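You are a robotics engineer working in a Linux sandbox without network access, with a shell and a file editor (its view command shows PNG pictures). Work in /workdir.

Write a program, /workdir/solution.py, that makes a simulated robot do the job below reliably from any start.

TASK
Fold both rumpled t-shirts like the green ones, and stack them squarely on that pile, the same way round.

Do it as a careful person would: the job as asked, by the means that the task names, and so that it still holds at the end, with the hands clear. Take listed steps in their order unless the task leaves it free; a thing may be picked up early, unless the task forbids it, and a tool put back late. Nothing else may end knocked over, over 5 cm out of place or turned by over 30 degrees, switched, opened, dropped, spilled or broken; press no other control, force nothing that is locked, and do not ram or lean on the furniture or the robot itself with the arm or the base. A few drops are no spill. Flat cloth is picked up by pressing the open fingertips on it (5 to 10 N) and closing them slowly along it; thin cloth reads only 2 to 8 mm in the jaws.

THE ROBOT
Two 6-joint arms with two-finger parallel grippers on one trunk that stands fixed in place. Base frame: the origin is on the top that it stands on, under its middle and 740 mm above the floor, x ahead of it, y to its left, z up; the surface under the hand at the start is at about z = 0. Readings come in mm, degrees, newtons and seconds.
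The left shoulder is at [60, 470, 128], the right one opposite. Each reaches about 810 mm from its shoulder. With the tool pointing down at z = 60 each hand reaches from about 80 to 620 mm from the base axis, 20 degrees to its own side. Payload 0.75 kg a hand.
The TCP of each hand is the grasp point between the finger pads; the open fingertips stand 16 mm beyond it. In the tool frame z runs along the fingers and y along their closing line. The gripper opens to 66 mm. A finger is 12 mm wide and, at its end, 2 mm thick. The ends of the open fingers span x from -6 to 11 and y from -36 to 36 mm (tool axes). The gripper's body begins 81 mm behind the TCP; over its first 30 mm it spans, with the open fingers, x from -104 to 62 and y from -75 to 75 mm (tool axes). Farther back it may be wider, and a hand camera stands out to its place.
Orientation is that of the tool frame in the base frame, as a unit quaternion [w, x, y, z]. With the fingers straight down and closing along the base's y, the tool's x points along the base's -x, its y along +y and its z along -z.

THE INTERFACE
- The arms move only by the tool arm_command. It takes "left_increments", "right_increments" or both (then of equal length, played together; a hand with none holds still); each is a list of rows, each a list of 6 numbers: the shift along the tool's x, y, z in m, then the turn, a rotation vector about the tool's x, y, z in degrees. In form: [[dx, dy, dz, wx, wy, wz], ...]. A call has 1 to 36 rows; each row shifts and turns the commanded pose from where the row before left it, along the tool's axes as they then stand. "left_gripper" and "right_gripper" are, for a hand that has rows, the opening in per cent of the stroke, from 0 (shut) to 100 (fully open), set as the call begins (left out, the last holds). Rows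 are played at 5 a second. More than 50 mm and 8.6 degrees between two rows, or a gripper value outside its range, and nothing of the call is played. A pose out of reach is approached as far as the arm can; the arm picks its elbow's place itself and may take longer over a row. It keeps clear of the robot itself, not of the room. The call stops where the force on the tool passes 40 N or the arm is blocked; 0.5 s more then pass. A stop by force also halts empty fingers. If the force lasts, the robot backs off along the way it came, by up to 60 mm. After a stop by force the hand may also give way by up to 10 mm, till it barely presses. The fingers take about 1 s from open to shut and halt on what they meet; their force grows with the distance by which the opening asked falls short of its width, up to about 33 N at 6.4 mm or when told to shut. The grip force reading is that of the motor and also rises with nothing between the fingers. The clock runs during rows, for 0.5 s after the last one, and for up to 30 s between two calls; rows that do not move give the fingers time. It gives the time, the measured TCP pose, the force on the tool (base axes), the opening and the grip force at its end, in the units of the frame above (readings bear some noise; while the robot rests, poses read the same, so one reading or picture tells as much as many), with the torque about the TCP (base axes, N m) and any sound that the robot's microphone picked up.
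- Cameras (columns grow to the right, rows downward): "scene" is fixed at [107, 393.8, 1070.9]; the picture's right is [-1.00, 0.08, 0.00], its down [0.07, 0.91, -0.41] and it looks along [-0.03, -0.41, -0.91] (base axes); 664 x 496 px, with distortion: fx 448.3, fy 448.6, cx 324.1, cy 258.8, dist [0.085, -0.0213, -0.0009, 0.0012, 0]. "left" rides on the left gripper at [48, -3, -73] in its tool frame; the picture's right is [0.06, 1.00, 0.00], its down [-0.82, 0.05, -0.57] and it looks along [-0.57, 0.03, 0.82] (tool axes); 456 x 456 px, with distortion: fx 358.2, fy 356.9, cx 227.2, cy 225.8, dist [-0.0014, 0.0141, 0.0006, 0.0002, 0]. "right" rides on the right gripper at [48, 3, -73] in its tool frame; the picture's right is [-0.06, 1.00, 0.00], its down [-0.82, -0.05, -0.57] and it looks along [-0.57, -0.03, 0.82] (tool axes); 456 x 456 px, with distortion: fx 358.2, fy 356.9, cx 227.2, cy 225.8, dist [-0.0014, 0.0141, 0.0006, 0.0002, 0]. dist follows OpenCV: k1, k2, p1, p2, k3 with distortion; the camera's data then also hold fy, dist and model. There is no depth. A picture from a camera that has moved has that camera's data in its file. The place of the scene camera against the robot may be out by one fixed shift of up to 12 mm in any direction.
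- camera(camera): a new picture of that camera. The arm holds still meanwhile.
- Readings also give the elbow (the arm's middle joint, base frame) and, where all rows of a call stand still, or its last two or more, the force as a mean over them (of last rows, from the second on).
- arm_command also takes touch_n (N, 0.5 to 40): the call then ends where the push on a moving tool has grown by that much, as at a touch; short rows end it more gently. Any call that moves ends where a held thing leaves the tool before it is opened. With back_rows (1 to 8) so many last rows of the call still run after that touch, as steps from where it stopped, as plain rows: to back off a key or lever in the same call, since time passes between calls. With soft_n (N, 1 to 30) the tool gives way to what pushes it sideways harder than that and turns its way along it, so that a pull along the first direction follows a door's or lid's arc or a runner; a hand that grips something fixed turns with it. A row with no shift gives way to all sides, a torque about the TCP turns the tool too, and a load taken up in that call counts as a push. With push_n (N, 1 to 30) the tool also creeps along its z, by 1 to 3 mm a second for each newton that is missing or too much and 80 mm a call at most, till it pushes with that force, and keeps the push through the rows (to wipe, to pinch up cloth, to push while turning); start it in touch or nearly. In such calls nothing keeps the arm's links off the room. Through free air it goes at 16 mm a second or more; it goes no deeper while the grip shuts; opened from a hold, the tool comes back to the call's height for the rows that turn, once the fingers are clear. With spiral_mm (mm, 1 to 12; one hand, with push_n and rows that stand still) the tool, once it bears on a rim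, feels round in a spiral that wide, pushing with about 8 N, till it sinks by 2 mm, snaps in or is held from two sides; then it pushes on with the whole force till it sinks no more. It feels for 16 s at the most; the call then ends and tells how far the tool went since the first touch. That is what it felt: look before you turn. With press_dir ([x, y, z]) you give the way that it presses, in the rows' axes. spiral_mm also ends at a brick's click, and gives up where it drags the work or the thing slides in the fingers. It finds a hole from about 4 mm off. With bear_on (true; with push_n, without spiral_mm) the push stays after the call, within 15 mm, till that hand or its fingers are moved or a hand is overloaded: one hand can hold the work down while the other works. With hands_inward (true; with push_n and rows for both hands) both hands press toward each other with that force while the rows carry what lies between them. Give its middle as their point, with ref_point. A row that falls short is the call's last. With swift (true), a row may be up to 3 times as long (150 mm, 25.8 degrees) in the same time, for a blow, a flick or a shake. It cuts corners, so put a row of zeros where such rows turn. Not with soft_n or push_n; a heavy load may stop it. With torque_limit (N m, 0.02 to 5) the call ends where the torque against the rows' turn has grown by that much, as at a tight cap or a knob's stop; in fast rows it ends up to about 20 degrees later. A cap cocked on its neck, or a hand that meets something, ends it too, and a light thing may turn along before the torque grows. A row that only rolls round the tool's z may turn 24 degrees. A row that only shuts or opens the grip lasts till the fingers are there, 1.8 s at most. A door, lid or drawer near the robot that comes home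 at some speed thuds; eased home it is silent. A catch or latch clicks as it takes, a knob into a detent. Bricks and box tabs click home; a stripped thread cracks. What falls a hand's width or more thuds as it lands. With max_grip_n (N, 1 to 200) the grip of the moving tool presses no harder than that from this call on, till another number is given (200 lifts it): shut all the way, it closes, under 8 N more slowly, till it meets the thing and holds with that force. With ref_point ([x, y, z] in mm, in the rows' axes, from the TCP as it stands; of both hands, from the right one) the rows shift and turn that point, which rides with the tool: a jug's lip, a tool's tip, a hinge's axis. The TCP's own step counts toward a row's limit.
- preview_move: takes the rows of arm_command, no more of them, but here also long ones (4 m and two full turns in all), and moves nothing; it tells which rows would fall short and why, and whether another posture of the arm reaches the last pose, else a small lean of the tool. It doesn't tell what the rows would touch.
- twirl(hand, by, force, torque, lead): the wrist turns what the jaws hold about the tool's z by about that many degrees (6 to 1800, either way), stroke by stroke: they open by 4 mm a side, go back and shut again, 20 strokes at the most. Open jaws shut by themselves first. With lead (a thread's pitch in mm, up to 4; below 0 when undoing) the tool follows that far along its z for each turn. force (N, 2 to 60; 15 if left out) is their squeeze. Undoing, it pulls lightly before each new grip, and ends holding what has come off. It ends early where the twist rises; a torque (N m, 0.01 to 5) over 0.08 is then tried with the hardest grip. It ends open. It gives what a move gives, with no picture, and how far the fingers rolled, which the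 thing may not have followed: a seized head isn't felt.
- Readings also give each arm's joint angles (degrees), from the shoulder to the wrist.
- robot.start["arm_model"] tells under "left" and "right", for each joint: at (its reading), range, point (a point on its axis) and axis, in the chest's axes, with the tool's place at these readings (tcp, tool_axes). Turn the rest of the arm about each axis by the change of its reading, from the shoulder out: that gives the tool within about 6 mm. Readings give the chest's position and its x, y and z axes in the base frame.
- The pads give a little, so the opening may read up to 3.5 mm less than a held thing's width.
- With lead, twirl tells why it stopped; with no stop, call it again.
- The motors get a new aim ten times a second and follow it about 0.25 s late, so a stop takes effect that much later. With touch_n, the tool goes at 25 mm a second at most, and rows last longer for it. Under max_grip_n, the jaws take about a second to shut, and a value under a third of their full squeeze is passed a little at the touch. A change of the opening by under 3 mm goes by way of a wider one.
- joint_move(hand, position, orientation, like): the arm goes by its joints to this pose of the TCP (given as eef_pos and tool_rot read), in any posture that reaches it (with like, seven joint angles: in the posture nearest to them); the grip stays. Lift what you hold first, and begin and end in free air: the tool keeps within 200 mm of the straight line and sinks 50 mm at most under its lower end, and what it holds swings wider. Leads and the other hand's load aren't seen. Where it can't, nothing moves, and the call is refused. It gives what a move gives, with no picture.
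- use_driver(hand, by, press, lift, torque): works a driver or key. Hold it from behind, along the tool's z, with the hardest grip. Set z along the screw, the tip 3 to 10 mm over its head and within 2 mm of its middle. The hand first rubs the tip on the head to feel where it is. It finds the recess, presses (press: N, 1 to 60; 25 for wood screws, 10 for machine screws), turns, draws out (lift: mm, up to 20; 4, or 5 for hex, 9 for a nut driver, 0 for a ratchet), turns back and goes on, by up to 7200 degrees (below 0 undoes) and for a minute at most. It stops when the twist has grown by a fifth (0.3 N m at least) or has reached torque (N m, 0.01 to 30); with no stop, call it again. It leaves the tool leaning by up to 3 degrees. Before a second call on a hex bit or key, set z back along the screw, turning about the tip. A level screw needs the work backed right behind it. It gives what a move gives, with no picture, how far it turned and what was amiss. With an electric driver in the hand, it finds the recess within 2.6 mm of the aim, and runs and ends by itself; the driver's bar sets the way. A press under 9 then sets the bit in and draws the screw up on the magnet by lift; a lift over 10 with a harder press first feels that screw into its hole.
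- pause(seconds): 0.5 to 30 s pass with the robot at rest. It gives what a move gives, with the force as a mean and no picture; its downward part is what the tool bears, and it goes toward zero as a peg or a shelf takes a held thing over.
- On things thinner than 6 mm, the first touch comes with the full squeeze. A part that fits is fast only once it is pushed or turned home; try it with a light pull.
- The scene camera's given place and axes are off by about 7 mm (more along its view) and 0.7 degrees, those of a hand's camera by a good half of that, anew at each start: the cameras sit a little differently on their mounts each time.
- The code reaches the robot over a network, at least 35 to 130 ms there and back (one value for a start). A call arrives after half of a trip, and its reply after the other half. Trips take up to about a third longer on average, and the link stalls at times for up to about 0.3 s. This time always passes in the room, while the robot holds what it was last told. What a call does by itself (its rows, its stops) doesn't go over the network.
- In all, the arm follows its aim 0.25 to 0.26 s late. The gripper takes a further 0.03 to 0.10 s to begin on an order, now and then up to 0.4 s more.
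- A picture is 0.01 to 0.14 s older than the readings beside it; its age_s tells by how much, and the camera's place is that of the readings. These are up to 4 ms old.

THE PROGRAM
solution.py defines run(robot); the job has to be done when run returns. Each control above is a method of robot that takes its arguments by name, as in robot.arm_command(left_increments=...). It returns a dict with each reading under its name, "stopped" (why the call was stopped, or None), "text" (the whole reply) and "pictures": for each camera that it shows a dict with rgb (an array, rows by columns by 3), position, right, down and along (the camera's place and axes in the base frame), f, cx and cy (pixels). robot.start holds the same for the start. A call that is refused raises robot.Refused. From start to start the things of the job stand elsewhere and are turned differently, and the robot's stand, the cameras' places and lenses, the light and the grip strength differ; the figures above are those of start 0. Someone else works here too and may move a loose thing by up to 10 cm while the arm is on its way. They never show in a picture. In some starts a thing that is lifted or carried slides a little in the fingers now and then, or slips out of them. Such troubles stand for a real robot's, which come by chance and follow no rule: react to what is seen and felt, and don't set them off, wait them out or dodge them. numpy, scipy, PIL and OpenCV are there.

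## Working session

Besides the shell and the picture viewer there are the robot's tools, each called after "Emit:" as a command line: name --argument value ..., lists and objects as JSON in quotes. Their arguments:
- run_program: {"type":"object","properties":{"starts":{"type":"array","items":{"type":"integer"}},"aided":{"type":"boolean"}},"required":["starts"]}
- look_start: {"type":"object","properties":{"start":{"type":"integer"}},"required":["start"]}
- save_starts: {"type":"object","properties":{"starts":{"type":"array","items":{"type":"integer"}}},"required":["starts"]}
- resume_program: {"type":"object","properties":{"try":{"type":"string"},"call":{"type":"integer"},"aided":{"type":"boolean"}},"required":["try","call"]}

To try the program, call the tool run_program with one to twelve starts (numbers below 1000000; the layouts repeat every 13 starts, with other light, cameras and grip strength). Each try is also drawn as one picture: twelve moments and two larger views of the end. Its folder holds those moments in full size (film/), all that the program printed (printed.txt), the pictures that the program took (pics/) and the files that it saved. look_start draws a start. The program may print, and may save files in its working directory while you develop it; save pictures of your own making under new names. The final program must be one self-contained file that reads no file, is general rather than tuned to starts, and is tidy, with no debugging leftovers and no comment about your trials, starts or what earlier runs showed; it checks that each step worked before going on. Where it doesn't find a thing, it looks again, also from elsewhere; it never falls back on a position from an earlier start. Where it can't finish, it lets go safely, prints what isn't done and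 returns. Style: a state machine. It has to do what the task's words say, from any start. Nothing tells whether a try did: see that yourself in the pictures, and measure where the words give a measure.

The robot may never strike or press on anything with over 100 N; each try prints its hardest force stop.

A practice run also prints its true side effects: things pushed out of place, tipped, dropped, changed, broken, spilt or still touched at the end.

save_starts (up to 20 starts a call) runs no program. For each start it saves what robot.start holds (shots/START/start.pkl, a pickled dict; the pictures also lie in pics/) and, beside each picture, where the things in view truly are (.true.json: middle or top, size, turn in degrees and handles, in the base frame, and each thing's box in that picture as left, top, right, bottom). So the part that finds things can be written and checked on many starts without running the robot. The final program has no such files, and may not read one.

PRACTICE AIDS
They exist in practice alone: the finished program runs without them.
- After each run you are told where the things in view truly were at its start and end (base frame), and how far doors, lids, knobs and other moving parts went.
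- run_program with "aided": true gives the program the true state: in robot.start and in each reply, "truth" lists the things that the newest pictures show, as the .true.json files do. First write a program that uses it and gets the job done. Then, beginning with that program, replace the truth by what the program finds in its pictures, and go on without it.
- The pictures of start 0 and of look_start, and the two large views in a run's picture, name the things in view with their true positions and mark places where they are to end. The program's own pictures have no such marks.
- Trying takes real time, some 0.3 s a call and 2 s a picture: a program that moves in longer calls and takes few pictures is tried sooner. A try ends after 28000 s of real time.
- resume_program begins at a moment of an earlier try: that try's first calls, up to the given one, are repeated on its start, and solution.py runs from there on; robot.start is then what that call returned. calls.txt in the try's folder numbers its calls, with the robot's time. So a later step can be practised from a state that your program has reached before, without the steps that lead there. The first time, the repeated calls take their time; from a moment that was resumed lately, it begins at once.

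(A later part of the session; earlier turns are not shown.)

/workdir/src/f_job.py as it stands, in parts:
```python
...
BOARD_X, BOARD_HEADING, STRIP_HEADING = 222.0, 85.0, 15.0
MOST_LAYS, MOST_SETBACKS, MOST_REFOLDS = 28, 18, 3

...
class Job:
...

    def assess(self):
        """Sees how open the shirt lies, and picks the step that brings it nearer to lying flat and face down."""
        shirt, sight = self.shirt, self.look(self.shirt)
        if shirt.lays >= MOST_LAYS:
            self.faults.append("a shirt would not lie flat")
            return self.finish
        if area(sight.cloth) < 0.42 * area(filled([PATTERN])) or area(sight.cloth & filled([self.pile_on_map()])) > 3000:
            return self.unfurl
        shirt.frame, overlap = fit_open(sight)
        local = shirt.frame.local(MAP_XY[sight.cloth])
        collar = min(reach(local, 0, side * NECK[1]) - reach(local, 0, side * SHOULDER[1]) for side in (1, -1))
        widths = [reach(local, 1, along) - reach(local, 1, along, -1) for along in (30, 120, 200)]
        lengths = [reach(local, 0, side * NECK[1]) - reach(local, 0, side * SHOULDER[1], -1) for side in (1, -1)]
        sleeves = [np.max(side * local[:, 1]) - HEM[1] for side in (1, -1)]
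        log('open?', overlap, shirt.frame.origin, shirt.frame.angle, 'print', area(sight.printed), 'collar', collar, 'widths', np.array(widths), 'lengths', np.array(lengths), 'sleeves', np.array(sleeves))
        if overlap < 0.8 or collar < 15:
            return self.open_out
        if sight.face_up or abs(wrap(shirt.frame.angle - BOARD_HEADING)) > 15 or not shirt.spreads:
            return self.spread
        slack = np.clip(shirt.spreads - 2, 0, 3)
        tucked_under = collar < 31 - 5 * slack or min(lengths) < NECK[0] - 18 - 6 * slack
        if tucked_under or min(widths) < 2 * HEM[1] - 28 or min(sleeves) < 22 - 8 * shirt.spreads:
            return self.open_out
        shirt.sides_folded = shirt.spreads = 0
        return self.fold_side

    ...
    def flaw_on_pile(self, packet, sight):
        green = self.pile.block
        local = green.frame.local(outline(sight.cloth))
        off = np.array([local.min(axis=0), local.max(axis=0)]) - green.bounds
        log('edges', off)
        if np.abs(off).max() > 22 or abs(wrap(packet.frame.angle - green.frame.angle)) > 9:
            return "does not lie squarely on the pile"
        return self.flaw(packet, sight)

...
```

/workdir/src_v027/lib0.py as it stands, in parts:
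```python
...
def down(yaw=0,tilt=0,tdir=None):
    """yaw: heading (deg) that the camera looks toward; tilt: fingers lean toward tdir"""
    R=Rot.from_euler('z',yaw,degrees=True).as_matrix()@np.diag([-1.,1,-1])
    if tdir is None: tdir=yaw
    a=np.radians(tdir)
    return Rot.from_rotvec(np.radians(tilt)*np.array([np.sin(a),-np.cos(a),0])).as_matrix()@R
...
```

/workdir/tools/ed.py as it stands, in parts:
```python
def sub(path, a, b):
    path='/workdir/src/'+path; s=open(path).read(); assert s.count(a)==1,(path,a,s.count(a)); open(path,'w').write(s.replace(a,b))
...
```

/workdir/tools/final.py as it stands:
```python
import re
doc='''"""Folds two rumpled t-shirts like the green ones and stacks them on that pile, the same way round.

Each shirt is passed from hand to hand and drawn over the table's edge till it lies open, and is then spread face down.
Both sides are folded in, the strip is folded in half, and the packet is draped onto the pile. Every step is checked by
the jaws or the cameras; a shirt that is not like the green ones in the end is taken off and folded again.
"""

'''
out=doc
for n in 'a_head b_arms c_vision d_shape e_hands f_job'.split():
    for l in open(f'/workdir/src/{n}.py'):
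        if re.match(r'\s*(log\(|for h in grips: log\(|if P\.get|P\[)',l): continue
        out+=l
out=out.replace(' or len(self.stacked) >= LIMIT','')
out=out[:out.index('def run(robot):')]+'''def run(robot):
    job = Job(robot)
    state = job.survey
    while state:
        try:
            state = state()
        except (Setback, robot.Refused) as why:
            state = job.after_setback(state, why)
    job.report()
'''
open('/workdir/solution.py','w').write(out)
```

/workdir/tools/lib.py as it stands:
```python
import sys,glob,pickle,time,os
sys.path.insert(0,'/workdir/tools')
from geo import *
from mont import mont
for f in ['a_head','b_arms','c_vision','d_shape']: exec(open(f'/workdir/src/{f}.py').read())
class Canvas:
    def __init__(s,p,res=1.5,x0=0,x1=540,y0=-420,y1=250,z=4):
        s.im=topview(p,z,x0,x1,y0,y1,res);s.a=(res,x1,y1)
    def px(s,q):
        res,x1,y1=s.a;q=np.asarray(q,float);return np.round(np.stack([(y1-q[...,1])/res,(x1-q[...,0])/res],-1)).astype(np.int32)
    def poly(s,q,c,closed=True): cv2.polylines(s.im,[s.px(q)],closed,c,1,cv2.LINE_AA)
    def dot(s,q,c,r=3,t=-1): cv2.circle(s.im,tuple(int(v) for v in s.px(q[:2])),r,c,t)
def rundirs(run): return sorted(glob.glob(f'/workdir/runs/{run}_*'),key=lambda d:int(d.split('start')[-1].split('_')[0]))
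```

View /tmp/s100.png

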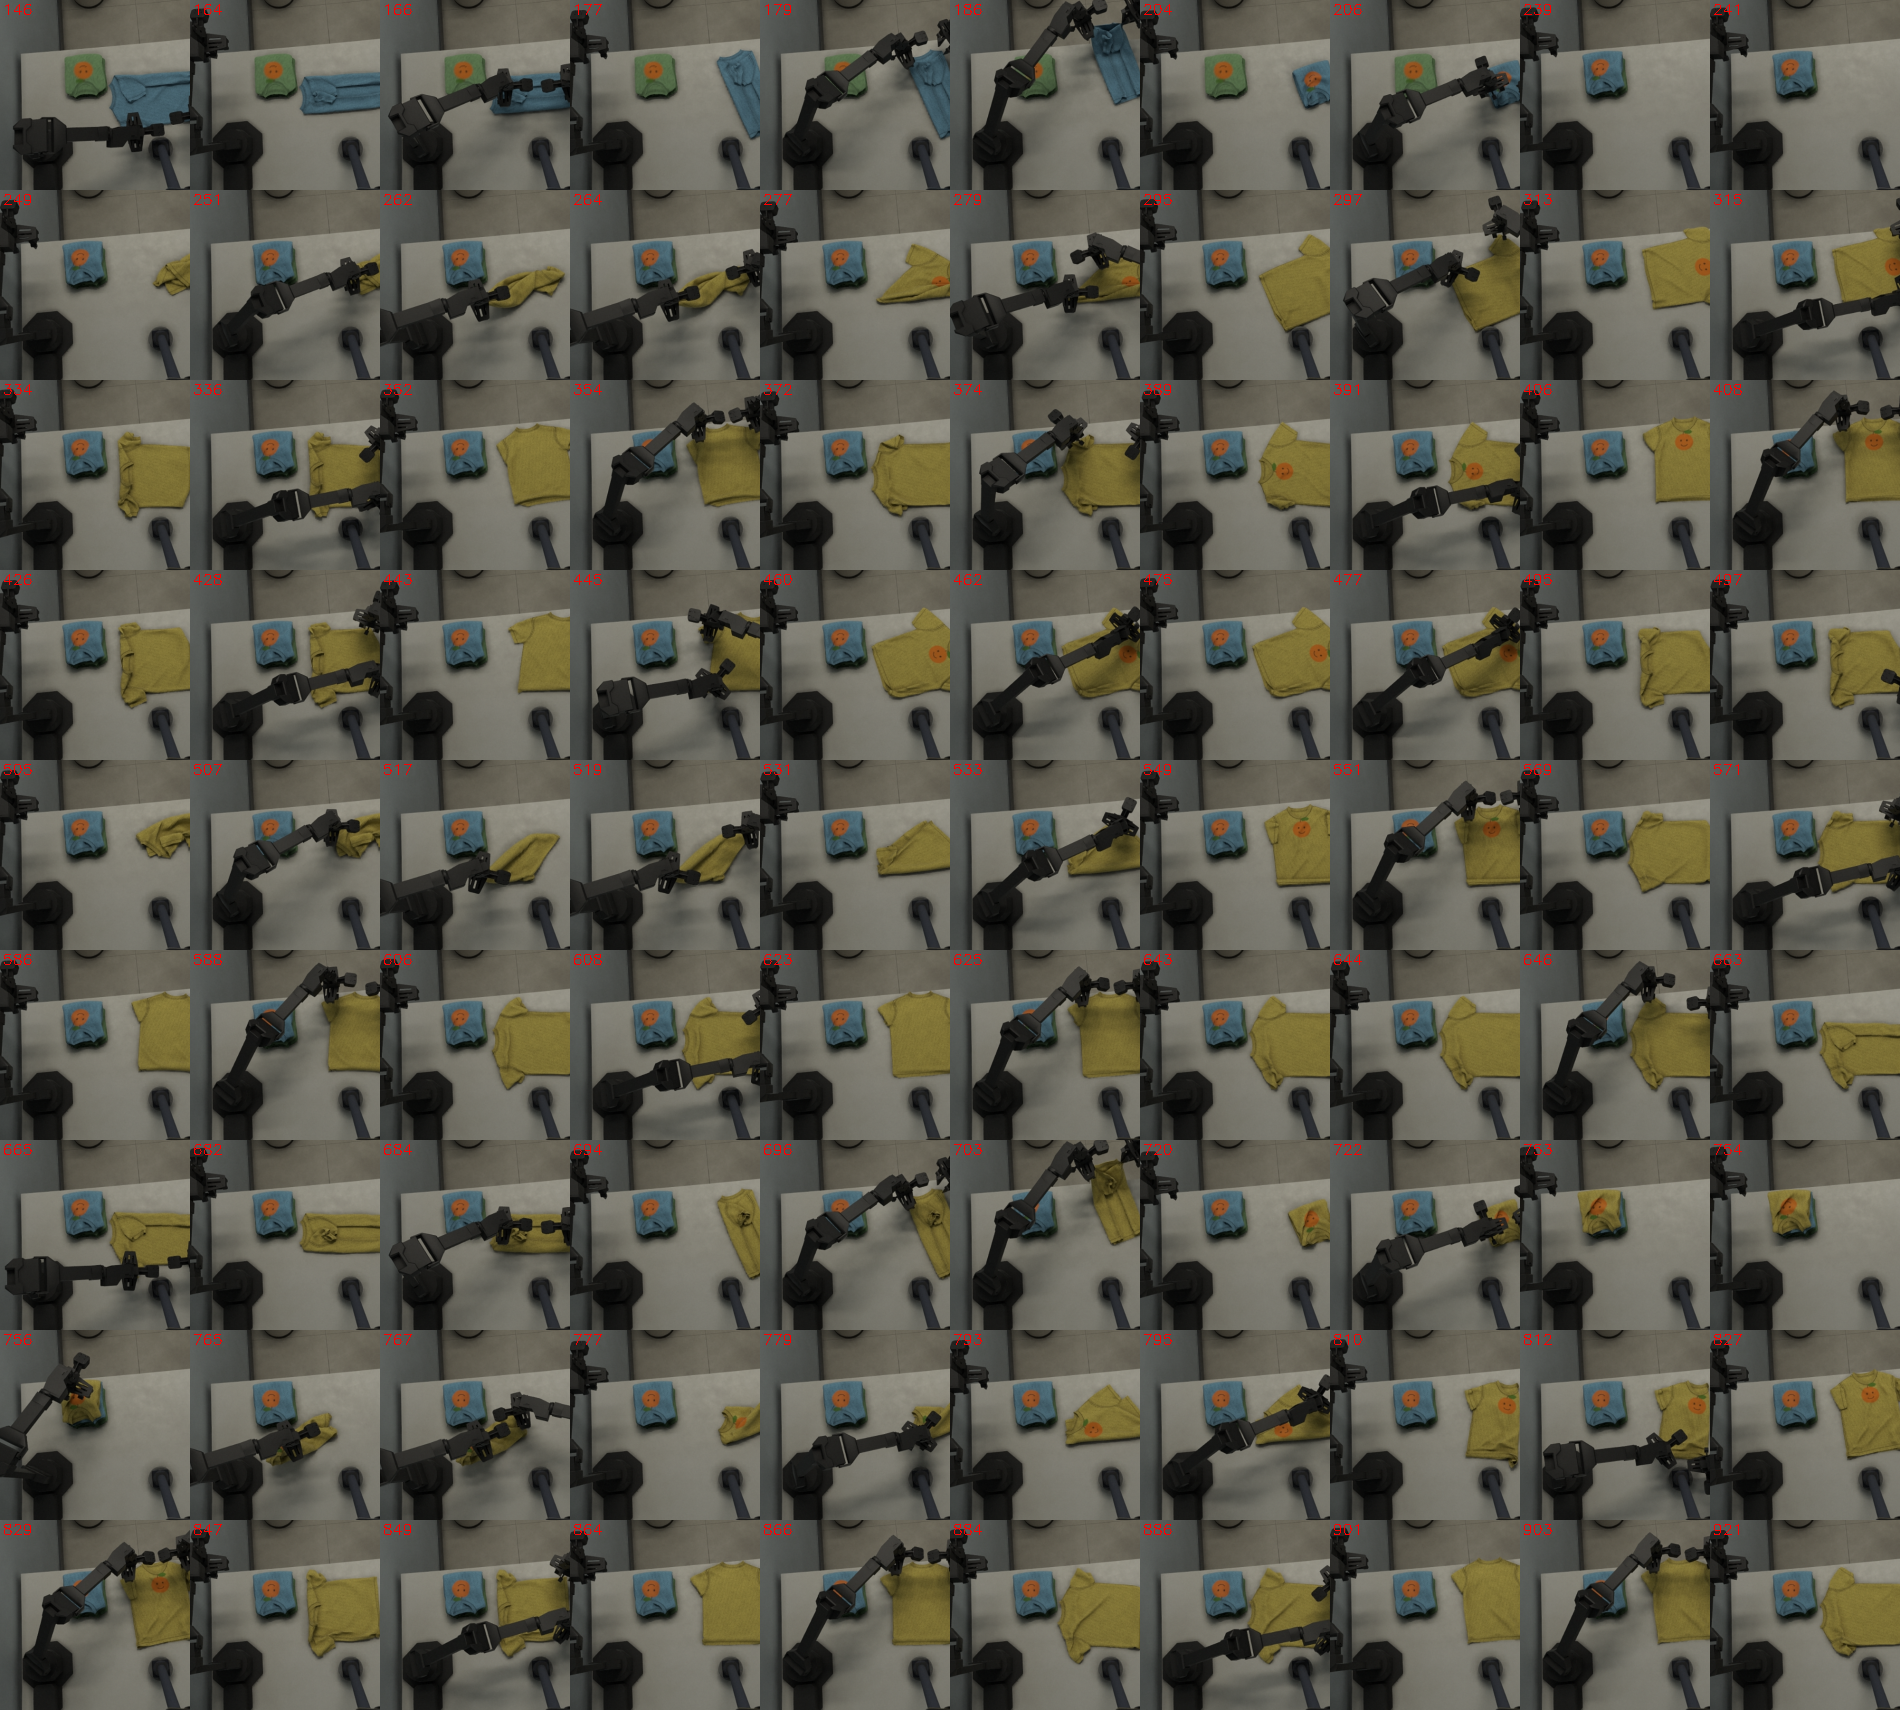

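```bash
cd /workdir; timeout 200 python3 tools/fin.py 027 2>&1 | cut -c1-200; cat tools/ed.py; cat tools/mk.sh
```

```text
96 blue   size-green [-9. -6.] edges [ 15.  -6.   6. -10.] turn 2 sticks out 3 print aside 4 round 0.92 green [195. 170.]
96 yellow size-green [-21.   3.] edges [ 14. -17.  -1.  -7.] turn 7 sticks out 6 print aside 6 round 0.86 green [195. 170.]
97 blue   size-green [-7.  7.] edges [ -2.  -3. -10.   6.] turn -1 sticks out 6 print aside -8 round 0.85 green [199. 176.]
97 yellow size-green [-12.   1.] edges [ -5.   1. -16.   2.] turn -1 sticks out 4 print aside 2 round 0.89 green [199. 176.]
98 blue   size-green [-7. 21.] edges [-15.  -5. -22.  16.] turn -1 sticks out 8 print aside 1 round 0.95 green [199. 174.]
98 yellow size-green [-10.   8.] edges [-10.  -3. -16.   4.] turn 4 sticks out 9 print aside -6 round 0.97 green [199. 174.]
99 blue   size-green [-12.   3.] edges [-1.  8. -6. 13.] turn -4 sticks out 7 print aside -7 round 0.96 green [202. 177.]
99 yellow size-green [-5.  7.] edges [-1. -3. -7.  5.] turn 1 sticks out 6 print aside -11 round 0.94 green [202. 177.]
100 blue   size-green [-3. -1.] edges [ 0.  4. -2.  2.] turn 2 sticks out 4 print aside -11 round 0.94 green [196. 174.]
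100 yellow size-green [-7. 10.] edges [ -2. -12.  -8.  -2.] turn 2 sticks out 15 print aside -5 round 0.77 green [196. 174.]
101 blue   size-green [-8. -8.] edges [ 4.  6. -4. -1.] turn 1 sticks out 4 print aside -12 round 0.97 green [195. 173.]
101 yellow size-green [-3. 14.] edges [-0. -8. -4.  7.] turn 1 sticks out 5 print aside 0 round 0.91 green [195. 173.]
102 blue   size-green [-3.  4.] edges [ 3. 10. -0. 22.] turn -5 sticks out 5 print aside -1 round 0.90 green [198. 174.]
102 yellow size-green [-11.  14.] edges [-3. -4. -9. 13.] turn 3 sticks out 4 print aside 4 round 0.90 green [198. 174.]
103 blue   size-green [-4. -4.] edges [ 8. -0.  7.  2.] turn 5 sticks out 3 print aside 10 round 0.95 green [198. 177.]
103 yellow size-green [-0.  5.] edges [  4. -12.   3.   1.] turn 5 sticks out 4 print aside 9 round 0.87 green [198. 177.]
104 blue   size-green [-12.   2.] edges [ 2.  4. -9.  4.] turn 1 sticks out 6 print aside -6 round 0.85 green [199. 177.]
104 yellow size-green [-7. 10.] edges [ 2. -6. -4.  4.] turn 2 sticks out 6 print aside -4 round 0.94 green [199. 177.]
105 blue   size-green [-3. -1.] edges [ 3. -4. -2. -1.] turn -3 sticks out 4 print aside 7 round 0.90 green [195. 176.]
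105 yellow size-green [-6.  1.] edges [-1. -3. -6.  0.] turn 3 sticks out 4 print aside 13 round 0.89 green [195. 176.]
106 blue   size-green [-7.  3.] edges [ 6. -3. -1.  1.] turn 2 sticks out 8 print aside -8 round 0.95 green [203. 177.]
106 yellow size-green [-5.  7.] edges [-1.  1.  1.  7.] turn -5 sticks out 7 print aside -7 round 0.87 green [203. 177.]
107 blue   size-green [-6.  9.] edges [ 1. -2. -4. 12.] turn -5 sticks out 6 print aside 3 round 0.88 green [200. 178.]
107 yellow size-green [-7. -2.] edges [-4.  1. -8.  2.] turn -4 sticks out 4 print aside 3 round 0.88 green [200. 178.]
def sub(path, a, b):
    path='/workdir/src/'+path; s=open(path).read(); assert s.count(a)==1,(path,a,s.count(a)); open(path,'w').write(s.replace(a,b))
def between(path, a, b, new):
    path='/workdir/src/'+path; s=open(path).read(); i=s.index(a); j=s.index(b,i) if b else len(s); open(path,'w').write(s[:i]+new+s[j:])
cd /workdir; cat src/a_head.py src/b_arms.py src/c_vision.py src/d_shape.py src/dbg.py src/e_hands.py src/f_job.py > solution.py; echo "$1" >> solution.py; echo 'run=guard(run)' >> solution.py
```

```bash
cd /workdir; python3 - <<'E'
import sys; sys.path.insert(0,'tools')
from ed import *
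sub('f_job.py','''    def assess(self):
        """Sees how open the shirt lies, and picks the step that brings it nearer to lying flat and face down."""
''','''    def assess(self):
        """Goes on to fold a shirt that lies flat, or else to spread it out, unless that has been tried too often."""
        step = self.step_towards_flat()
        if step != self.fold_side and self.shirt.lays >= MOST_LAYS + LAYS_PER_REFOLD * self.refolds:
            self.faults.append("a shirt would not lie flat")
            return self.finish
        return step

    def step_towards_flat(self):
        """Sees how open the shirt lies, and picks the step that brings it nearer to lying flat and face down."""
''')
sub('f_job.py','''        if shirt.lays >= MOST_LAYS:
            self.faults.append("a shirt would not lie flat")
            return self.finish
''','')
sub('f_job.py','MOST_LAYS, MOST_SETBACKS, MOST_REFOLDS = 28, 18, 3','MOST_LAYS, LAYS_PER_REFOLD, MOST_SETBACKS, MOST_REFOLDS = 30, 8, 18, 3')
sub('f_job.py','np.abs(off).max() > 22','np.abs(off).max() > 20')
E
sh tools/mk.sh "LIMIT=2;MAXCLOCK=800"; timeout 200 python3 tools/m3.py 2>&1 | tail -15 | cut -c1-160
python3 tools/final.py; diff solution.py src_v027/solution_clean.py; python3 -c "import solution; print('imports')"
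```

```text
   WARN clear 48 strain 15 twist 66 roll 22 {'left': [424.0, 333.0, 215.0, 0.0, 8.0, -21.0], 'right': [412.0, 243.0, 215.0, -0.0, 81.0, -0.0]}
   WARN clear 47 strain 15 twist 65 roll 23 {'left': [405.0, 333.0, 153.0, 0.0, 8.0, -21.0], 'right': [397.0, 250.0, 152.0, -0.0, 75.0, -0.0]}
   WARN clear 47 strain 15 twist 65 roll 23 {'left': [405.0, 333.0, 153.0, 0.0, 8.0, -21.0], 'right': [397.0, 250.0, 152.0, -0.0, 75.0, -0.0]}
   WARN clear 47 strain 7 twist 68 roll 24 {'left': [361.0, 334.0, 118.0, 0.0, 9.0, -21.0], 'right': [353.0, 250.0, 118.0, -0.0, 68.0, -0.0]}
   WARN clear 47 strain 9 twist 68 roll 24 {'left': [361.0, 334.0, 118.0, 0.0, 9.0, -21.0], 'right': [353.0, 250.0, 118.0, -0.0, 68.0, -0.0]}
stack -> check_stack sim 38 cpu 1.9
Folding a shirt again: it does not lie squarely on the pile.
check_stack -> assess sim 5 cpu 0.4
recover -> stack sim 3 cpu 0.1
8
finish -> None sim 1 cpu 0.1
lift_free -> make_room sim 32 cpu 1.2
lift_free -> make_room sim 35 cpu 1.2
lift_free -> make_room sim 34 cpu 1.2
lift_free -> make_room sim 33 cpu 1.1
1122c1122
< MOST_LAYS, LAYS_PER_REFOLD, MOST_SETBACKS, MOST_REFOLDS = 30, 8, 18, 3
---
> MOST_LAYS, MOST_SETBACKS, MOST_REFOLDS = 28, 18, 3
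1234,1241d1233
<         """Goes on to fold a shirt that lies flat, or else to spread it out, unless that has been tried too often."""
<         step = self.step_towards_flat()
<         if step != self.fold_side and self.shirt.lays >= MOST_LAYS + LAYS_PER_REFOLD * self.refolds:
<             self.faults.append("a shirt would not lie flat")
<             return self.finish
<         return step
< 
<     def step_towards_flat(self):
1243a1236,1238
>         if shirt.lays >= MOST_LAYS:
>             self.faults.append("a shirt would not lie flat")
>             return self.finish
1568c1563
<         if np.abs(off).max() > 20 or abs(wrap(packet.frame.angle - green.frame.angle)) > 9:
---
>         if np.abs(off).max() > 22 or abs(wrap(packet.frame.angle - green.frame.angle)) > 9:
imports
```

Emit:
run_program --starts '[108,109,110,111,112,113,114,115,116,117]' --aided false

```text
start 108: the program ran to its end; ended at 848 s after 577 calls; force stops 0; side effects: none; picture: runs/028_start108/film.png
truly, at the start (base frame, mm): yellow t-shirt middle [330.0, -370.0, 22.0], its own corners (two of the hem, then the upper outer ends) [[353.0, -340.0, 6.0], [375.0, -343.0, 2.0], [292.0, -329.0, 3.0], [415.0, -389.0, 1.0]], the middle of its top edge [296.0, -402.0, 4.0], 25% lying open; blue t-shirt middle [41.0, 238.0, 22.0], its own corners (two of the hem, then the upper outer ends) [[127.0, 253.0, 2.0], [38.0, 322.0, 1.0], [-19.0, 302.0, 1.0], [149.0, 183.0, 1.0]], the middle of its top edge [-20.0, 234.0, 2.0], 25% lying open; folded green t-shirt middle [350.0, 294.0, 30.0], turned 91.0 degrees; folded green t-shirt middle [344.0, 288.0, 10.0], turned 89.0 degrees
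truly, at the end (base frame, mm): yellow t-shirt middle [356.0, 292.0, 78.0], its own corners (two of the hem, then the upper outer ends) [[275.0, 265.0, 64.0], [271.0, 339.0, 69.0], [382.0, 269.0, 79.0], [342.0, 333.0, 76.0]], the middle of its top edge [283.0, 282.0, 58.0], 26% lying open; blue t-shirt middle [356.0, 293.0, 52.0], its own corners (two of the hem, then the upper outer ends) [[266.0, 251.0, 50.0], [262.0, 319.0, 48.0], [396.0, 298.0, 45.0], [362.0, 246.0, 49.0]], the middle of its top edge [264.0, 301.0, 46.0], 26% lying open; folded green t-shirt middle [349.0, 294.0, 30.0], turned 91.0 degrees; folded green t-shirt middle [343.0, 289.0, 10.0], turned 88.0 degrees
Setback in open_out: stopped in row 12 (right hand): the arm was blocked; the commanded pose is now the measured one.

start 109: the program ran to its end; ended at 2074 s after 1342 calls; force stops 0; side effects: none; picture: runs/028_start109/film.png
truly, at the start (base frame, mm): yellow t-shirt middle [312.0, -364.0, 22.0], its own corners (two of the hem, then the upper outer ends) [[346.0, -347.0, 6.0], [364.0, -359.0, 2.0], [296.0, -310.0, 3.0], [380.0, -418.0, 1.0]], the middle of its top edge [268.0, -378.0, 4.0], 25% lying open; blue t-shirt middle [85.0, 235.0, 22.0], its own corners (two of the hem, then the upper outer ends) [[172.0, 228.0, 2.0], [104.0, 318.0, 1.0], [44.0, 313.0, 1.0], [175.0, 154.0, 1.0]], the middle of its top edge [25.0, 248.0, 2.0], 25% lying open; folded green t-shirt middle [350.0, 294.0, 30.0], turned 91.0 degrees; folded green t-shirt middle [344.0, 289.0, 10.0], turned 89.0 degrees; red plug middle [292.0, -698.0, 7.0], turned 0.0 degrees
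truly, at the end (base frame, mm): yellow t-shirt middle [263.0, -52.0, 5.0], its own corners (two of the hem, then the upper outer ends) [[168.0, -216.0, 18.0], [318.0, -97.0, 2.0], [146.0, 172.0, 9.0], [470.0, -134.0, 6.0]], the middle of its top edge [359.0, 74.0, 2.0], 72% lying open; blue t-shirt middle [360.0, 305.0, 57.0], its own corners (two of the hem, then the upper outer ends) [[262.0, 264.0, 58.0], [267.0, 323.0, 49.0], [409.0, 320.0, 45.0], [354.0, 319.0, 58.0]], the middle of its top edge [287.0, 285.0, 49.0], 24% lying open; folded green t-shirt middle [346.0, 289.0, 30.0], turned 93.0 degrees; folded green t-shirt middle [340.0, 284.0, 10.0], turned 90.0 degrees; grey plug middle [433.0, -705.0, 6.0], turned 0.0 degrees; red plug middle [292.0, -698.0, 7.0], turned 0.0 degrees
Setback in fold_in_half: a hand caught no cloth.
Setback in fold_in_half: a hand caught no cloth.
Setback in fold_in_half: a hand caught no cloth.
Setback in fold_in_half: a hand caught no cloth.
Setback in open_out: the cloth slipped from the left hand.
Setback in recover: stopped in row 7 (left hand): the held thing left the tool; the commanded pose is now the measured one.
Setback in fold_in_half: a hand caught no cloth.
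Setback in fold_in_half: a hand caught no cloth.
Setback in fold_in_half: a hand caught no cloth.
Setback in fold_in_half: a hand caught no cloth.
Setback in open_out: a hand caught no cloth.
Setback in open_out: a hand caught no cloth.
Setback in spread: a hand caught no cloth.
Setback in fold_in_half: a hand caught no cloth.
Setback in fold_in_half: a hand caught no cloth.
Setback in fold_in_half: stopped in row 6 (left hand): the held thing left the tool; the commanded pose is now the measured one.
Setback in fold_in_half: a hand caught no cloth.
Not done: only 1 of the 2 shirts folded and stacked.
Not done: a shirt would not lie flat.

start 110: the program ran to its end; ended at 710 s after 475 calls; force stops 0; side effects: none; picture: runs/028_start110/film.png
truly, at the start (base frame, mm): yellow t-shirt middle [303.0, -458.0, 22.0], its own corners (two of the hem, then the upper outer ends) [[337.0, -441.0, 6.0], [355.0, -454.0, 2.0], [289.0, -403.0, 3.0], [369.0, -514.0, 1.0]], the middle of its top edge [258.0, -470.0, 4.0], 25% lying open; blue t-shirt middle [86.0, 204.0, 22.0], its own corners (two of the hem, then the upper outer ends) [[170.0, 183.0, 2.0], [118.0, 282.0, 1.0], [58.0, 287.0, 1.0], [161.0, 109.0, 1.0]], the middle of its top edge [29.0, 226.0, 2.0], 26% lying open; folded green t-shirt middle [350.0, 294.0, 30.0], turned 91.0 degrees; folded green t-shirt middle [344.0, 288.0, 10.0], turned 89.0 degrees; red plug middle [292.0, -699.0, 7.0], turned 0.0 degrees; grey plug middle [433.0, -706.0, 6.0], turned 0.0 degrees; blue plug middle [386.0, -731.0, 7.0], turned 0.0 degrees
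truly, at the end (base frame, mm): yellow t-shirt middle [369.0, 289.0, 82.0], its own corners (two of the hem, then the upper outer ends) [[342.0, 263.0, 64.0], [288.0, 328.0, 73.0], [381.0, 337.0, 73.0], [397.0, 238.0, 74.0]], the middle of its top edge [290.0, 273.0, 66.0], 25% lying open; blue t-shirt middle [355.0, 293.0, 53.0], its own corners (two of the hem, then the upper outer ends) [[271.0, 268.0, 42.0], [287.0, 335.0, 48.0], [351.0, 249.0, 56.0], [346.0, 324.0, 53.0]], the middle of its top edge [263.0, 302.0, 43.0], 26% lying open; folded green t-shirt middle [349.0, 294.0, 30.0], turned 91.0 degrees; folded green t-shirt middle [343.0, 289.0, 10.0], turned 88.0 degrees

start 111: the program ran to its end; ended at 1349 s after 860 calls; force stops 0; side effects: none; picture: runs/028_start111/film.png
truly, at the start (base frame, mm): yellow t-shirt middle [319.0, -372.0, 22.0], its own corners (two of the hem, then the upper outer ends) [[351.0, -351.0, 6.0], [370.0, -361.0, 2.0], [297.0, -320.0, 3.0], [392.0, -418.0, 1.0]], the middle of its top edge [277.0, -391.0, 4.0], 25% lying open; blue t-shirt middle [73.0, 216.0, 22.0], its own corners (two of the hem, then the upper outer ends) [[157.0, 193.0, 2.0], [106.0, 293.0, 1.0], [46.0, 300.0, 1.0], [147.0, 120.0, 1.0]], the middle of its top edge [16.0, 239.0, 2.0], 26% lying open; folded green t-shirt middle [350.0, 294.0, 30.0], turned 91.0 degrees; folded green t-shirt middle [344.0, 288.0, 10.0], turned 89.0 degrees; red plug middle [292.0, -699.0, 7.0], turned 0.0 degrees; grey plug middle [433.0, -706.0, 6.0], turned 0.0 degrees; blue plug middle [386.0, -731.0, 7.0], turned 0.0 degrees; black plug middle [339.0, -741.0, 6.0], turned 0.0 degrees
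truly, at the end (base frame, mm): yellow t-shirt middle [369.0, 291.0, 79.0], its own corners (two of the hem, then the upper outer ends) [[309.0, 255.0, 66.0], [296.0, 318.0, 74.0], [377.0, 264.0, 72.0], [356.0, 321.0, 76.0]], the middle of its top edge [282.0, 286.0, 65.0], 27% lying open; blue t-shirt middle [355.0, 290.0, 54.0], its own corners (two of the hem, then the upper outer ends) [[290.0, 267.0, 42.0], [284.0, 325.0, 49.0], [352.0, 358.0, 50.0], [364.0, 230.0, 57.0]], the middle of its top edge [270.0, 290.0, 47.0], 26% lying open; folded green t-shirt middle [349.0, 294.0, 30.0], turned 91.0 degrees; folded green t-shirt middle [343.0, 289.0, 10.0], turned 88.0 degrees
Setback in spread: a hand caught no cloth.
Folding a shirt again: it does not lie squarely on the pile.

start 112: the program ran to its end; ended at 738 s after 505 calls; force stops 0; side effects: none; picture: runs/028_start112/film.png
truly, at the start (base frame, mm): yellow t-shirt middle [277.0, -397.0, 22.0], its own corners (two of the hem, then the upper outer ends) [[314.0, -389.0, 6.0], [328.0, -405.0, 2.0], [274.0, -341.0, 3.0], [330.0, -466.0, 1.0]], the middle of its top edge [231.0, -400.0, 4.0], 25% lying open; blue t-shirt middle [83.0, 235.0, 22.0], its own corners (two of the hem, then the upper outer ends) [[169.0, 243.0, 2.0], [88.0, 319.0, 1.0], [29.0, 305.0, 1.0], [185.0, 170.0, 1.0]], the middle of its top edge [22.0, 237.0, 2.0], 26% lying open; folded green t-shirt middle [350.0, 294.0, 30.0], turned 91.0 degrees; folded green t-shirt middle [344.0, 288.0, 10.0], turned 89.0 degrees; red plug middle [292.0, -699.0, 7.0], turned 0.0 degrees
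truly, at the end (base frame, mm): yellow t-shirt middle [363.0, 309.0, 80.0], its own corners (two of the hem, then the upper outer ends) [[284.0, 286.0, 56.0], [274.0, 330.0, 69.0], [393.0, 288.0, 73.0], [349.0, 349.0, 78.0]], the middle of its top edge [278.0, 316.0, 65.0], 23% lying open; blue t-shirt middle [359.0, 290.0, 54.0], its own corners (two of the hem, then the upper outer ends) [[276.0, 263.0, 50.0], [264.0, 326.0, 55.0], [408.0, 301.0, 45.0], [350.0, 297.0, 46.0]], the middle of its top edge [272.0, 287.0, 52.0], 27% lying open; folded green t-shirt middle [348.0, 294.0, 30.0], turned 92.0 degrees; folded green t-shirt middle [342.0, 289.0, 10.0], turned 89.0 degrees; grey plug middle [433.0, -706.0, 6.0], turned 0.0 degrees; red plug middle [292.0, -699.0, 7.0], turned 0.0 degrees; blue plug middle [386.0, -731.0, 7.0], turned 0.0 degrees; black plug middle [339.0, -741.0, 6.0], turned 0.0 degrees

start 113: the program ran to its end; ended at 792 s after 529 calls; force stops 0; side effects: none; picture: runs/028_start113/film.png
truly, at the start (base frame, mm): yellow t-shirt middle [324.0, -480.0, 22.0], its own corners (two of the hem, then the upper outer ends) [[358.0, -464.0, 6.0], [376.0, -477.0, 2.0], [310.0, -425.0, 3.0], [390.0, -536.0, 1.0]], the middle of its top edge [279.0, -492.0, 4.0], 25% lying open; blue t-shirt middle [92.0, 243.0, 22.0], its own corners (two of the hem, then the upper outer ends) [[178.0, 228.0, 2.0], [119.0, 323.0, 1.0], [58.0, 324.0, 1.0], [174.0, 154.0, 1.0]], the middle of its top edge [33.0, 260.0, 2.0], 26% lying open; folded green t-shirt middle [350.0, 294.0, 30.0], turned 91.0 degrees; folded green t-shirt middle [344.0, 288.0, 10.0], turned 89.0 degrees; grey plug middle [433.0, -706.0, 6.0], turned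 0.0 degrees; red plug middle [292.0, -699.0, 7.0], turned 0.0 degrees
truly, at the end (base frame, mm): yellow t-shirt middle [357.0, 292.0, 80.0], its own corners (two of the hem, then the upper outer ends) [[269.0, 270.0, 75.0], [272.0, 312.0, 61.0], [363.0, 338.0, 75.0], [355.0, 319.0, 85.0]], the middle of its top edge [279.0, 289.0, 63.0], 24% lying open; blue t-shirt middle [357.0, 289.0, 53.0], its own corners (two of the hem, then the upper outer ends) [[278.0, 254.0, 48.0], [273.0, 332.0, 49.0], [374.0, 262.0, 45.0], [377.0, 231.0, 49.0]], the middle of its top edge [271.0, 286.0, 45.0], 26% lying open; folded green t-shirt middle [349.0, 295.0, 30.0], turned 91.0 degrees; folded green t-shirt middle [342.0, 290.0, 10.0], turned 88.0 degrees; red plug middle [292.0, -699.0, 7.0], turned 0.0 degrees

start 114: the program ran to its end; ended at 759 s after 520 calls; force stops 0; side effects: none; picture: runs/028_start114/film.png
truly, at the start (base frame, mm): yellow t-shirt middle [341.0, -380.0, 22.0], its own corners (two of the hem, then the upper outer ends) [[376.0, -366.0, 6.0], [393.0, -380.0, 2.0], [330.0, -325.0, 3.0], [403.0, -441.0, 1.0]], the middle of its top edge [296.0, -389.0, 4.0], 25% lying open; blue t-shirt middle [36.0, 263.0, 22.0], its own corners (two of the hem, then the upper outer ends) [[119.0, 289.0, 2.0], [22.0, 347.0, 1.0], [-32.0, 320.0, 1.0], [149.0, 222.0, 1.0]], the middle of its top edge [-25.0, 252.0, 2.0], 25% lying open; folded green t-shirt middle [350.0, 294.0, 30.0], turned 91.0 degrees; folded green t-shirt middle [344.0, 288.0, 10.0], turned 89.0 degrees; red plug middle [292.0, -699.0, 7.0], turned 0.0 degrees
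truly, at the end (base frame, mm): yellow t-shirt middle [360.0, 292.0, 80.0], its own corners (two of the hem, then the upper outer ends) [[274.0, 276.0, 65.0], [275.0, 321.0, 64.0], [380.0, 262.0, 70.0], [331.0, 332.0, 82.0]], the middle of its top edge [270.0, 306.0, 61.0], 26% lying open; blue t-shirt middle [354.0, 292.0, 53.0], its own corners (two of the hem, then the upper outer ends) [[264.0, 275.0, 45.0], [277.0, 325.0, 51.0], [341.0, 248.0, 58.0], [329.0, 294.0, 53.0]], the middle of its top edge [261.0, 302.0, 42.0], 24% lying open; folded green t-shirt middle [347.0, 295.0, 30.0], turned 92.0 degrees; folded green t-shirt middle [341.0, 290.0, 10.0], turned 89.0 degrees; red plug middle [292.0, -699.0, 7.0], turned 0.0 degrees; grey plug middle [433.0, -706.0, 6.0], turned 0.0 degrees
Setback in open_out: a hand caught no cloth.
Setback in fold_in_half: a hand caught no cloth.
Setback in fold_in_half: a hand caught no cloth.
Setback in fold_in_half: a hand caught no cloth.

start 115: the program ran to its end; ended at 694 s after 478 calls; force stops 0; side effects: none; picture: runs/028_start115/film.png
truly, at the start (base frame, mm): yellow t-shirt middle [297.0, -391.0, 22.0], its own corners (two of the hem, then the upper outer ends) [[320.0, -361.0, 6.0], [342.0, -365.0, 2.0], [259.0, -349.0, 3.0], [382.0, -411.0, 1.0]], the middle of its top edge [263.0, -423.0, 4.0], 25% lying open; blue t-shirt middle [40.0, 232.0, 22.0], its own corners (two of the hem, then the upper outer ends) [[125.0, 253.0, 2.0], [32.0, 316.0, 1.0], [-24.0, 292.0, 1.0], [151.0, 184.0, 1.0]], the middle of its top edge [-20.0, 224.0, 2.0], 26% lying open; folded green t-shirt middle [350.0, 294.0, 30.0], turned 91.0 degrees; folded green t-shirt middle [344.0, 289.0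, 10.0], turned 89.0 degrees; blue plug middle [386.0, -730.0, 7.0], turned 0.0 degrees
truly, at the end (base frame, mm): yellow t-shirt middle [353.0, 285.0, 79.0], its own corners (two of the hem, then the upper outer ends) [[271.0, 267.0, 62.0], [273.0, 305.0, 62.0], [373.0, 310.0, 79.0], [369.0, 266.0, 98.0]], the middle of its top edge [263.0, 287.0, 49.0], 26% lying open; blue t-shirt middle [354.0, 289.0, 53.0], its own corners (two of the hem, then the upper outer ends) [[286.0, 261.0, 48.0], [272.0, 347.0, 45.0], [365.0, 327.0, 47.0], [369.0, 236.0, 55.0]], the middle of its top edge [262.0, 297.0, 44.0], 26% lying open; folded green t-shirt middle [349.0, 294.0, 30.0], turned 91.0 degrees; folded green t-shirt middle [343.0, 289.0, 10.0], turned 89.0 degrees; red plug middle [292.0, -698.0, 7.0], turned 0.0 degrees
Setback in open_out: stopped in row 4 (left hand): the held thing left the tool; the commanded pose is now the measured one.

start 116: the program ran to its end; ended at 600 s after 426 calls; force stops 0; side effects: none; picture: runs/028_start116/film.png
truly, at the start (base frame, mm): yellow t-shirt middle [340.0, -459.0, 22.0], its own corners (two of the hem, then the upper outer ends) [[366.0, -432.0, 6.0], [387.0, -437.0, 2.0], [306.0, -414.0, 3.0], [422.0, -487.0, 1.0]], the middle of its top edge [303.0, -487.0, 4.0], 25% lying open; blue t-shirt middle [26.0, 257.0, 22.0], its own corners (two of the hem, then the upper outer ends) [[108.0, 283.0, 2.0], [12.0, 340.0, 1.0], [-42.0, 313.0, 1.0], [139.0, 216.0, 1.0]], the middle of its top edge [-35.0, 245.0, 2.0], 26% lying open; folded green t-shirt middle [350.0, 294.0, 30.0], turned 91.0 degrees; folded green t-shirt middle [344.0, 289.0, 10.0], turned 89.0 degrees
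truly, at the end (base frame, mm): yellow t-shirt middle [361.0, 317.0, 81.0], its own corners (two of the hem, then the upper outer ends) [[298.0, 291.0, 58.0], [287.0, 327.0, 74.0], [344.0, 303.0, 80.0], [366.0, 330.0, 80.0]], the middle of its top edge [286.0, 294.0, 52.0], 24% lying open; blue t-shirt middle [356.0, 297.0, 54.0], its own corners (two of the hem, then the upper outer ends) [[262.0, 268.0, 53.0], [271.0, 315.0, 54.0], [385.0, 322.0, 54.0], [387.0, 276.0, 48.0]], the middle of its top edge [268.0, 282.0, 48.0], 25% lying open; folded green t-shirt middle [348.0, 292.0, 30.0], turned 92.0 degrees; folded green t-shirt middle [342.0, 287.0, 10.0], turned 89.0 degrees

start 117: the program ran to its end; ended at 1048 s after 699 calls; force stops 0; side effects: none; picture: runs/028_start117/film.png
truly, at the start (base frame, mm): yellow t-shirt middle [265.0, -373.0, 22.0], its own corners (two of the hem, then the upper outer ends) [[300.0, -359.0, 6.0], [317.0, -372.0, 2.0], [253.0, -318.0, 3.0], [328.0, -432.0, 1.0]], the middle of its top edge [220.0, -383.0, 4.0], 25% lying open; blue t-shirt middle [33.0, 242.0, 22.0], its own corners (two of the hem, then the upper outer ends) [[116.0, 265.0, 2.0], [22.0, 325.0, 1.0], [-33.0, 300.0, 1.0], [145.0, 197.0, 1.0]], the middle of its top edge [-28.0, 232.0, 2.0], 25% lying open; folded green t-shirt middle [350.0, 294.0, 30.0], turned 91.0 degrees; folded green t-shirt middle [344.0, 288.0, 10.0], turned 89.0 degrees
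truly, at the end (base frame, mm): yellow t-shirt middle [366.0, 285.0, 81.0], its own corners (two of the hem, then the upper outer ends) [[266.0, 262.0, 70.0], [270.0, 311.0, 76.0], [338.0, 249.0, 92.0], [405.0, 295.0, 78.0]], the middle of its top edge [288.0, 286.0, 74.0], 26% lying open; blue t-shirt middle [356.0, 285.0, 54.0], its own corners (two of the hem, then the upper outer ends) [[274.0, 273.0, 46.0], [278.0, 309.0, 50.0], [345.0, 288.0, 46.0], [361.0, 206.0, 59.0]], the middle of its top edge [265.0, 283.0, 50.0], 25% lying open; folded green t-shirt middle [349.0, 295.0, 30.0], turned 91.0 degrees; folded green t-shirt middle [343.0, 290.0, 10.0], turned 88.0 degrees; grey plug middle [433.0, -706.0, 6.0], turned 0.0 degrees; red plug middle [292.0, -699.0, 7.0], turned 0.0 degrees; blue plug middle [386.0, -731.0, 7.0], turned 0.0 degrees
Setback in open_out: stopped in row 4 (left hand): the held thing left the tool; the commanded pose is now the measured one.
Setback in fold_in_half: a hand caught no cloth.
```

```bash
cd /workdir; timeout 120 python3 tools/fin.py 028 2>&1 | cut -c1-200; grep -n imwrite tools/fin.py; cmp solution.py runs/028_start108/solution.py && echo same_file; ls runs/028_start108/film | tail -4; cat tools/fin.py
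```

```text
108 blue   size-green [-4. -4.] edges [ 4. -6. -0. -4.] turn 3 sticks out 6 print aside -10 round 0.93 green [197. 174.]
108 yellow size-green [-13.  10.] edges [ 7. -9. -3.  3.] turn 3 sticks out 9 print aside 14 round 0.90 green [197. 174.]
109 blue   size-green [-12.  -4.] edges [ 14. -12.  -3.  -4.] turn 7 sticks out 5 print aside 12 round 0.85 green [201. 176.]
109 yellow not on the pile
110 blue   size-green [-8.  8.] edges [ 0. -1. -8.  7.] turn -0 sticks out 6 print aside -3 round 0.90 green [199. 176.]
110 yellow size-green [-15.  12.] edges [ -4.  -5. -17.   8.] turn 2 sticks out 3 print aside 8 round 0.88 green [199. 176.]
111 blue   size-green [-9. 11.] edges [ 5.  2. -5. 16.] turn -3 sticks out 5 print aside 14 round 0.89 green [197. 173.]
111 yellow size-green [-8. 15.] edges [ -3.  -5. -13.  10.] turn 2 sticks out 5 print aside 1 round 0.86 green [197. 173.]
112 blue   size-green [-8. 21.] edges [ 3. -8. -8. 14.] turn 2 sticks out 8 print aside -1 round 0.95 green [204. 179.]
112 yellow size-green [-11.   3.] edges [  2. -19.  -9. -15.] turn -0 sticks out 8 print aside -5 round 0.94 green [204. 179.]
113 blue   size-green [-10.   6.] edges [ 6.  4. -4. 10.] turn -0 sticks out 7 print aside -7 round 0.75 green [200. 174.]
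113 yellow size-green [-12.   1.] edges [ 2.  4. -6.  4.] turn -3 sticks out 7 print aside -6 round 0.94 green [200. 174.]
114 blue   size-green [-7. -8.] edges [-1.  5.  2.  7.] turn -8 sticks out 6 print aside 0 round 0.94 green [197. 173.]
114 yellow size-green [-7.  3.] edges [-3.  5. -4. 11.] turn -4 sticks out 4 print aside -4 round 0.93 green [197. 173.]
115 blue   size-green [-8.  7.] edges [ 4.  4. -2. 10.] turn -3 sticks out 6 print aside -1 round 0.89 green [197. 175.]
115 yellow size-green [ 3. -4.] edges [ 4. 12.  5. 12.] turn -3 sticks out 4 print aside -7 round 0.95 green [197. 175.]
116 blue   size-green [-7. -4.] edges [ 8.  1. -1.  0.] turn 2 sticks out 4 print aside 5 round 0.95 green [193. 174.]
116 yellow size-green [ -2. -14.] edges [ -3. -12.  -1. -18.] turn 8 sticks out 3 print aside 13 round 0.89 green [193. 174.]
117 blue   size-green [-9. -1.] edges [ 7.  6. -2.  5.] turn 0 sticks out 9 print aside -3 round 0.85 green [192. 170.]
117 yellow size-green [-10.   6.] edges [ -3.   7. -12.  12.] turn 1 sticks out 7 print aside -10 round 0.86 green [192. 170.]
same_file
08_706s.png
09_754s.png
10_807s.png
11_848s.png
# fin.py RUN: measures the final stacks of clean runs from the pictures that the program took
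exec(open('/workdir/tools/lib.py').read())
import json
def pic(f):
    p={k:np.array(v) if isinstance(v,list) else v for k,v in json.load(open(f)).items()};p['rgb']=cv2.imread(f[:-4]+'png')[:,:,::-1];return p
def files(d,c): return sorted([f for f in glob.glob(f'{d}/pics/*_{c}.json')],key=lambda f:int(os.path.basename(f).split('_')[0]))
def colours(d):
    cs=[]
    for f in files(d,'scene')[:4]:
        for c in find_colours(View(pic(f))):
            if all(abs(wrap(heading(c)-heading(k)))>25 for k in cs): cs.append(c)
    return sorted(cs[:2],key=lambda c:-c[1])
if __name__=='__main__':
  ims=[];lab=[]
  for d in rundirs(sys.argv[1]):
    st=d.split('start')[-1];blue,yellow=colours(d)
    above=[f for f in files(d,'left') if (lambda j:j['position'][2]>360 and j['position'][1]>250 and abs(j['along'][0]-.36)<.12)(json.load(open(f)))]
    def last(col,z,fs):
        for f in fs:
            v=View(pic(f));s=v.sight(col,z).main_part()
            if area(s.cloth&(MAP_XY[...,1]>210))>20000: return f,v,s
    _,v,s=last(GREEN,29,above);g=Block(s.cloth,180);fr=g.frame
    for name,col,z in (('blue',blue,54),('yellow',yellow,79)):
        r=last(col,z,above[::-1])
        if not r: print(st,name,'not on the pile');ims.append(np.zeros((318,318,3),np.uint8));lab.append(st);continue
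        f,v,s=r;b=Block(s.cloth,fr.angle);loc=fr.local(outline(s.cloth));off=np.array([loc.min(0),loc.max(0)])-g.bounds
        pl=b.frame.local(MAP_XY[ndimage.binary_fill_holes(s.printed)])
        print(st,f'{name:6}','size-green',np.diff(b.bounds-g.bounds,axis=0)[0].round(),'edges',off.ravel().round(),'turn %.0f'%wrap(b.frame.angle-fr.angle),'sticks out %.0f'%b.sticks_out,'print aside %.0f round %.2f'%(pl[:,1].mean(),roundness(pl)),'green',np.diff(g.bounds,axis=0)[0].round())
        u,w=np.mgrid[130:-130:-0.82,130:-130:-0.82];uv=v.pixels(np.dstack([fr.place(np.dstack([u,w])),np.full(u.shape,z)])).astype(np.float32)
        im=cv2.remap(v.picture['rgb'][:,:,::-1].copy(),uv[...,0],uv[...,1],cv2.INTER_CUBIC)
        a,c=((130-g.bounds[1])/0.82).astype(int),((130-g.bounds[0])/0.82).astype(int)
        cv2.rectangle(im,(a[1],a[0]),(c[1],c[0]),(0,0,255),1);ims.append(im);lab.append(f's{st}')
  mont(ims,'/workdir/pics/m1.png',6,1,lab)
```

```bash
cd /workdir; mkdir -p src_v028; cp src/*.py src_v028/; cp solution.py src_v028/solution_clean.py; python3 - <<'E'
import glob,cv2,numpy as np
ims=[]
for s in range(108,118):
    im=cv2.imread(sorted(glob.glob(f'runs/028_start{s}/film/11_*'))[0])
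    im=cv2.resize(im,(480,int(480*im.shape[0]/im.shape[1])),interpolation=cv2.INTER_AREA)
    cv2.putText(im,str(s),(4,22),0,0.8,(0,0,255),2); ims.append(im)
while len(ims)%4: ims.append(np.zeros_like(ims[0]))
cv2.imwrite('pics/m2.png',np.vstack([np.hstack(ims[i:i+4]) for i in range(0,len(ims),4)]))
E
grep -n "open(\|imwrite\|truth\|pickle\|np.load" solution.py | head; grep -n "^import\|^from" solution.py
```

```text
742:def fit_open(sight):
1246:        shirt.frame, overlap = fit_open(sight)
8:import itertools
9:import re
11:import cv2
12:import numpy as np
13:from scipy import ndimage, optimize
14:from scipy.spatial.transform import Rotation
```

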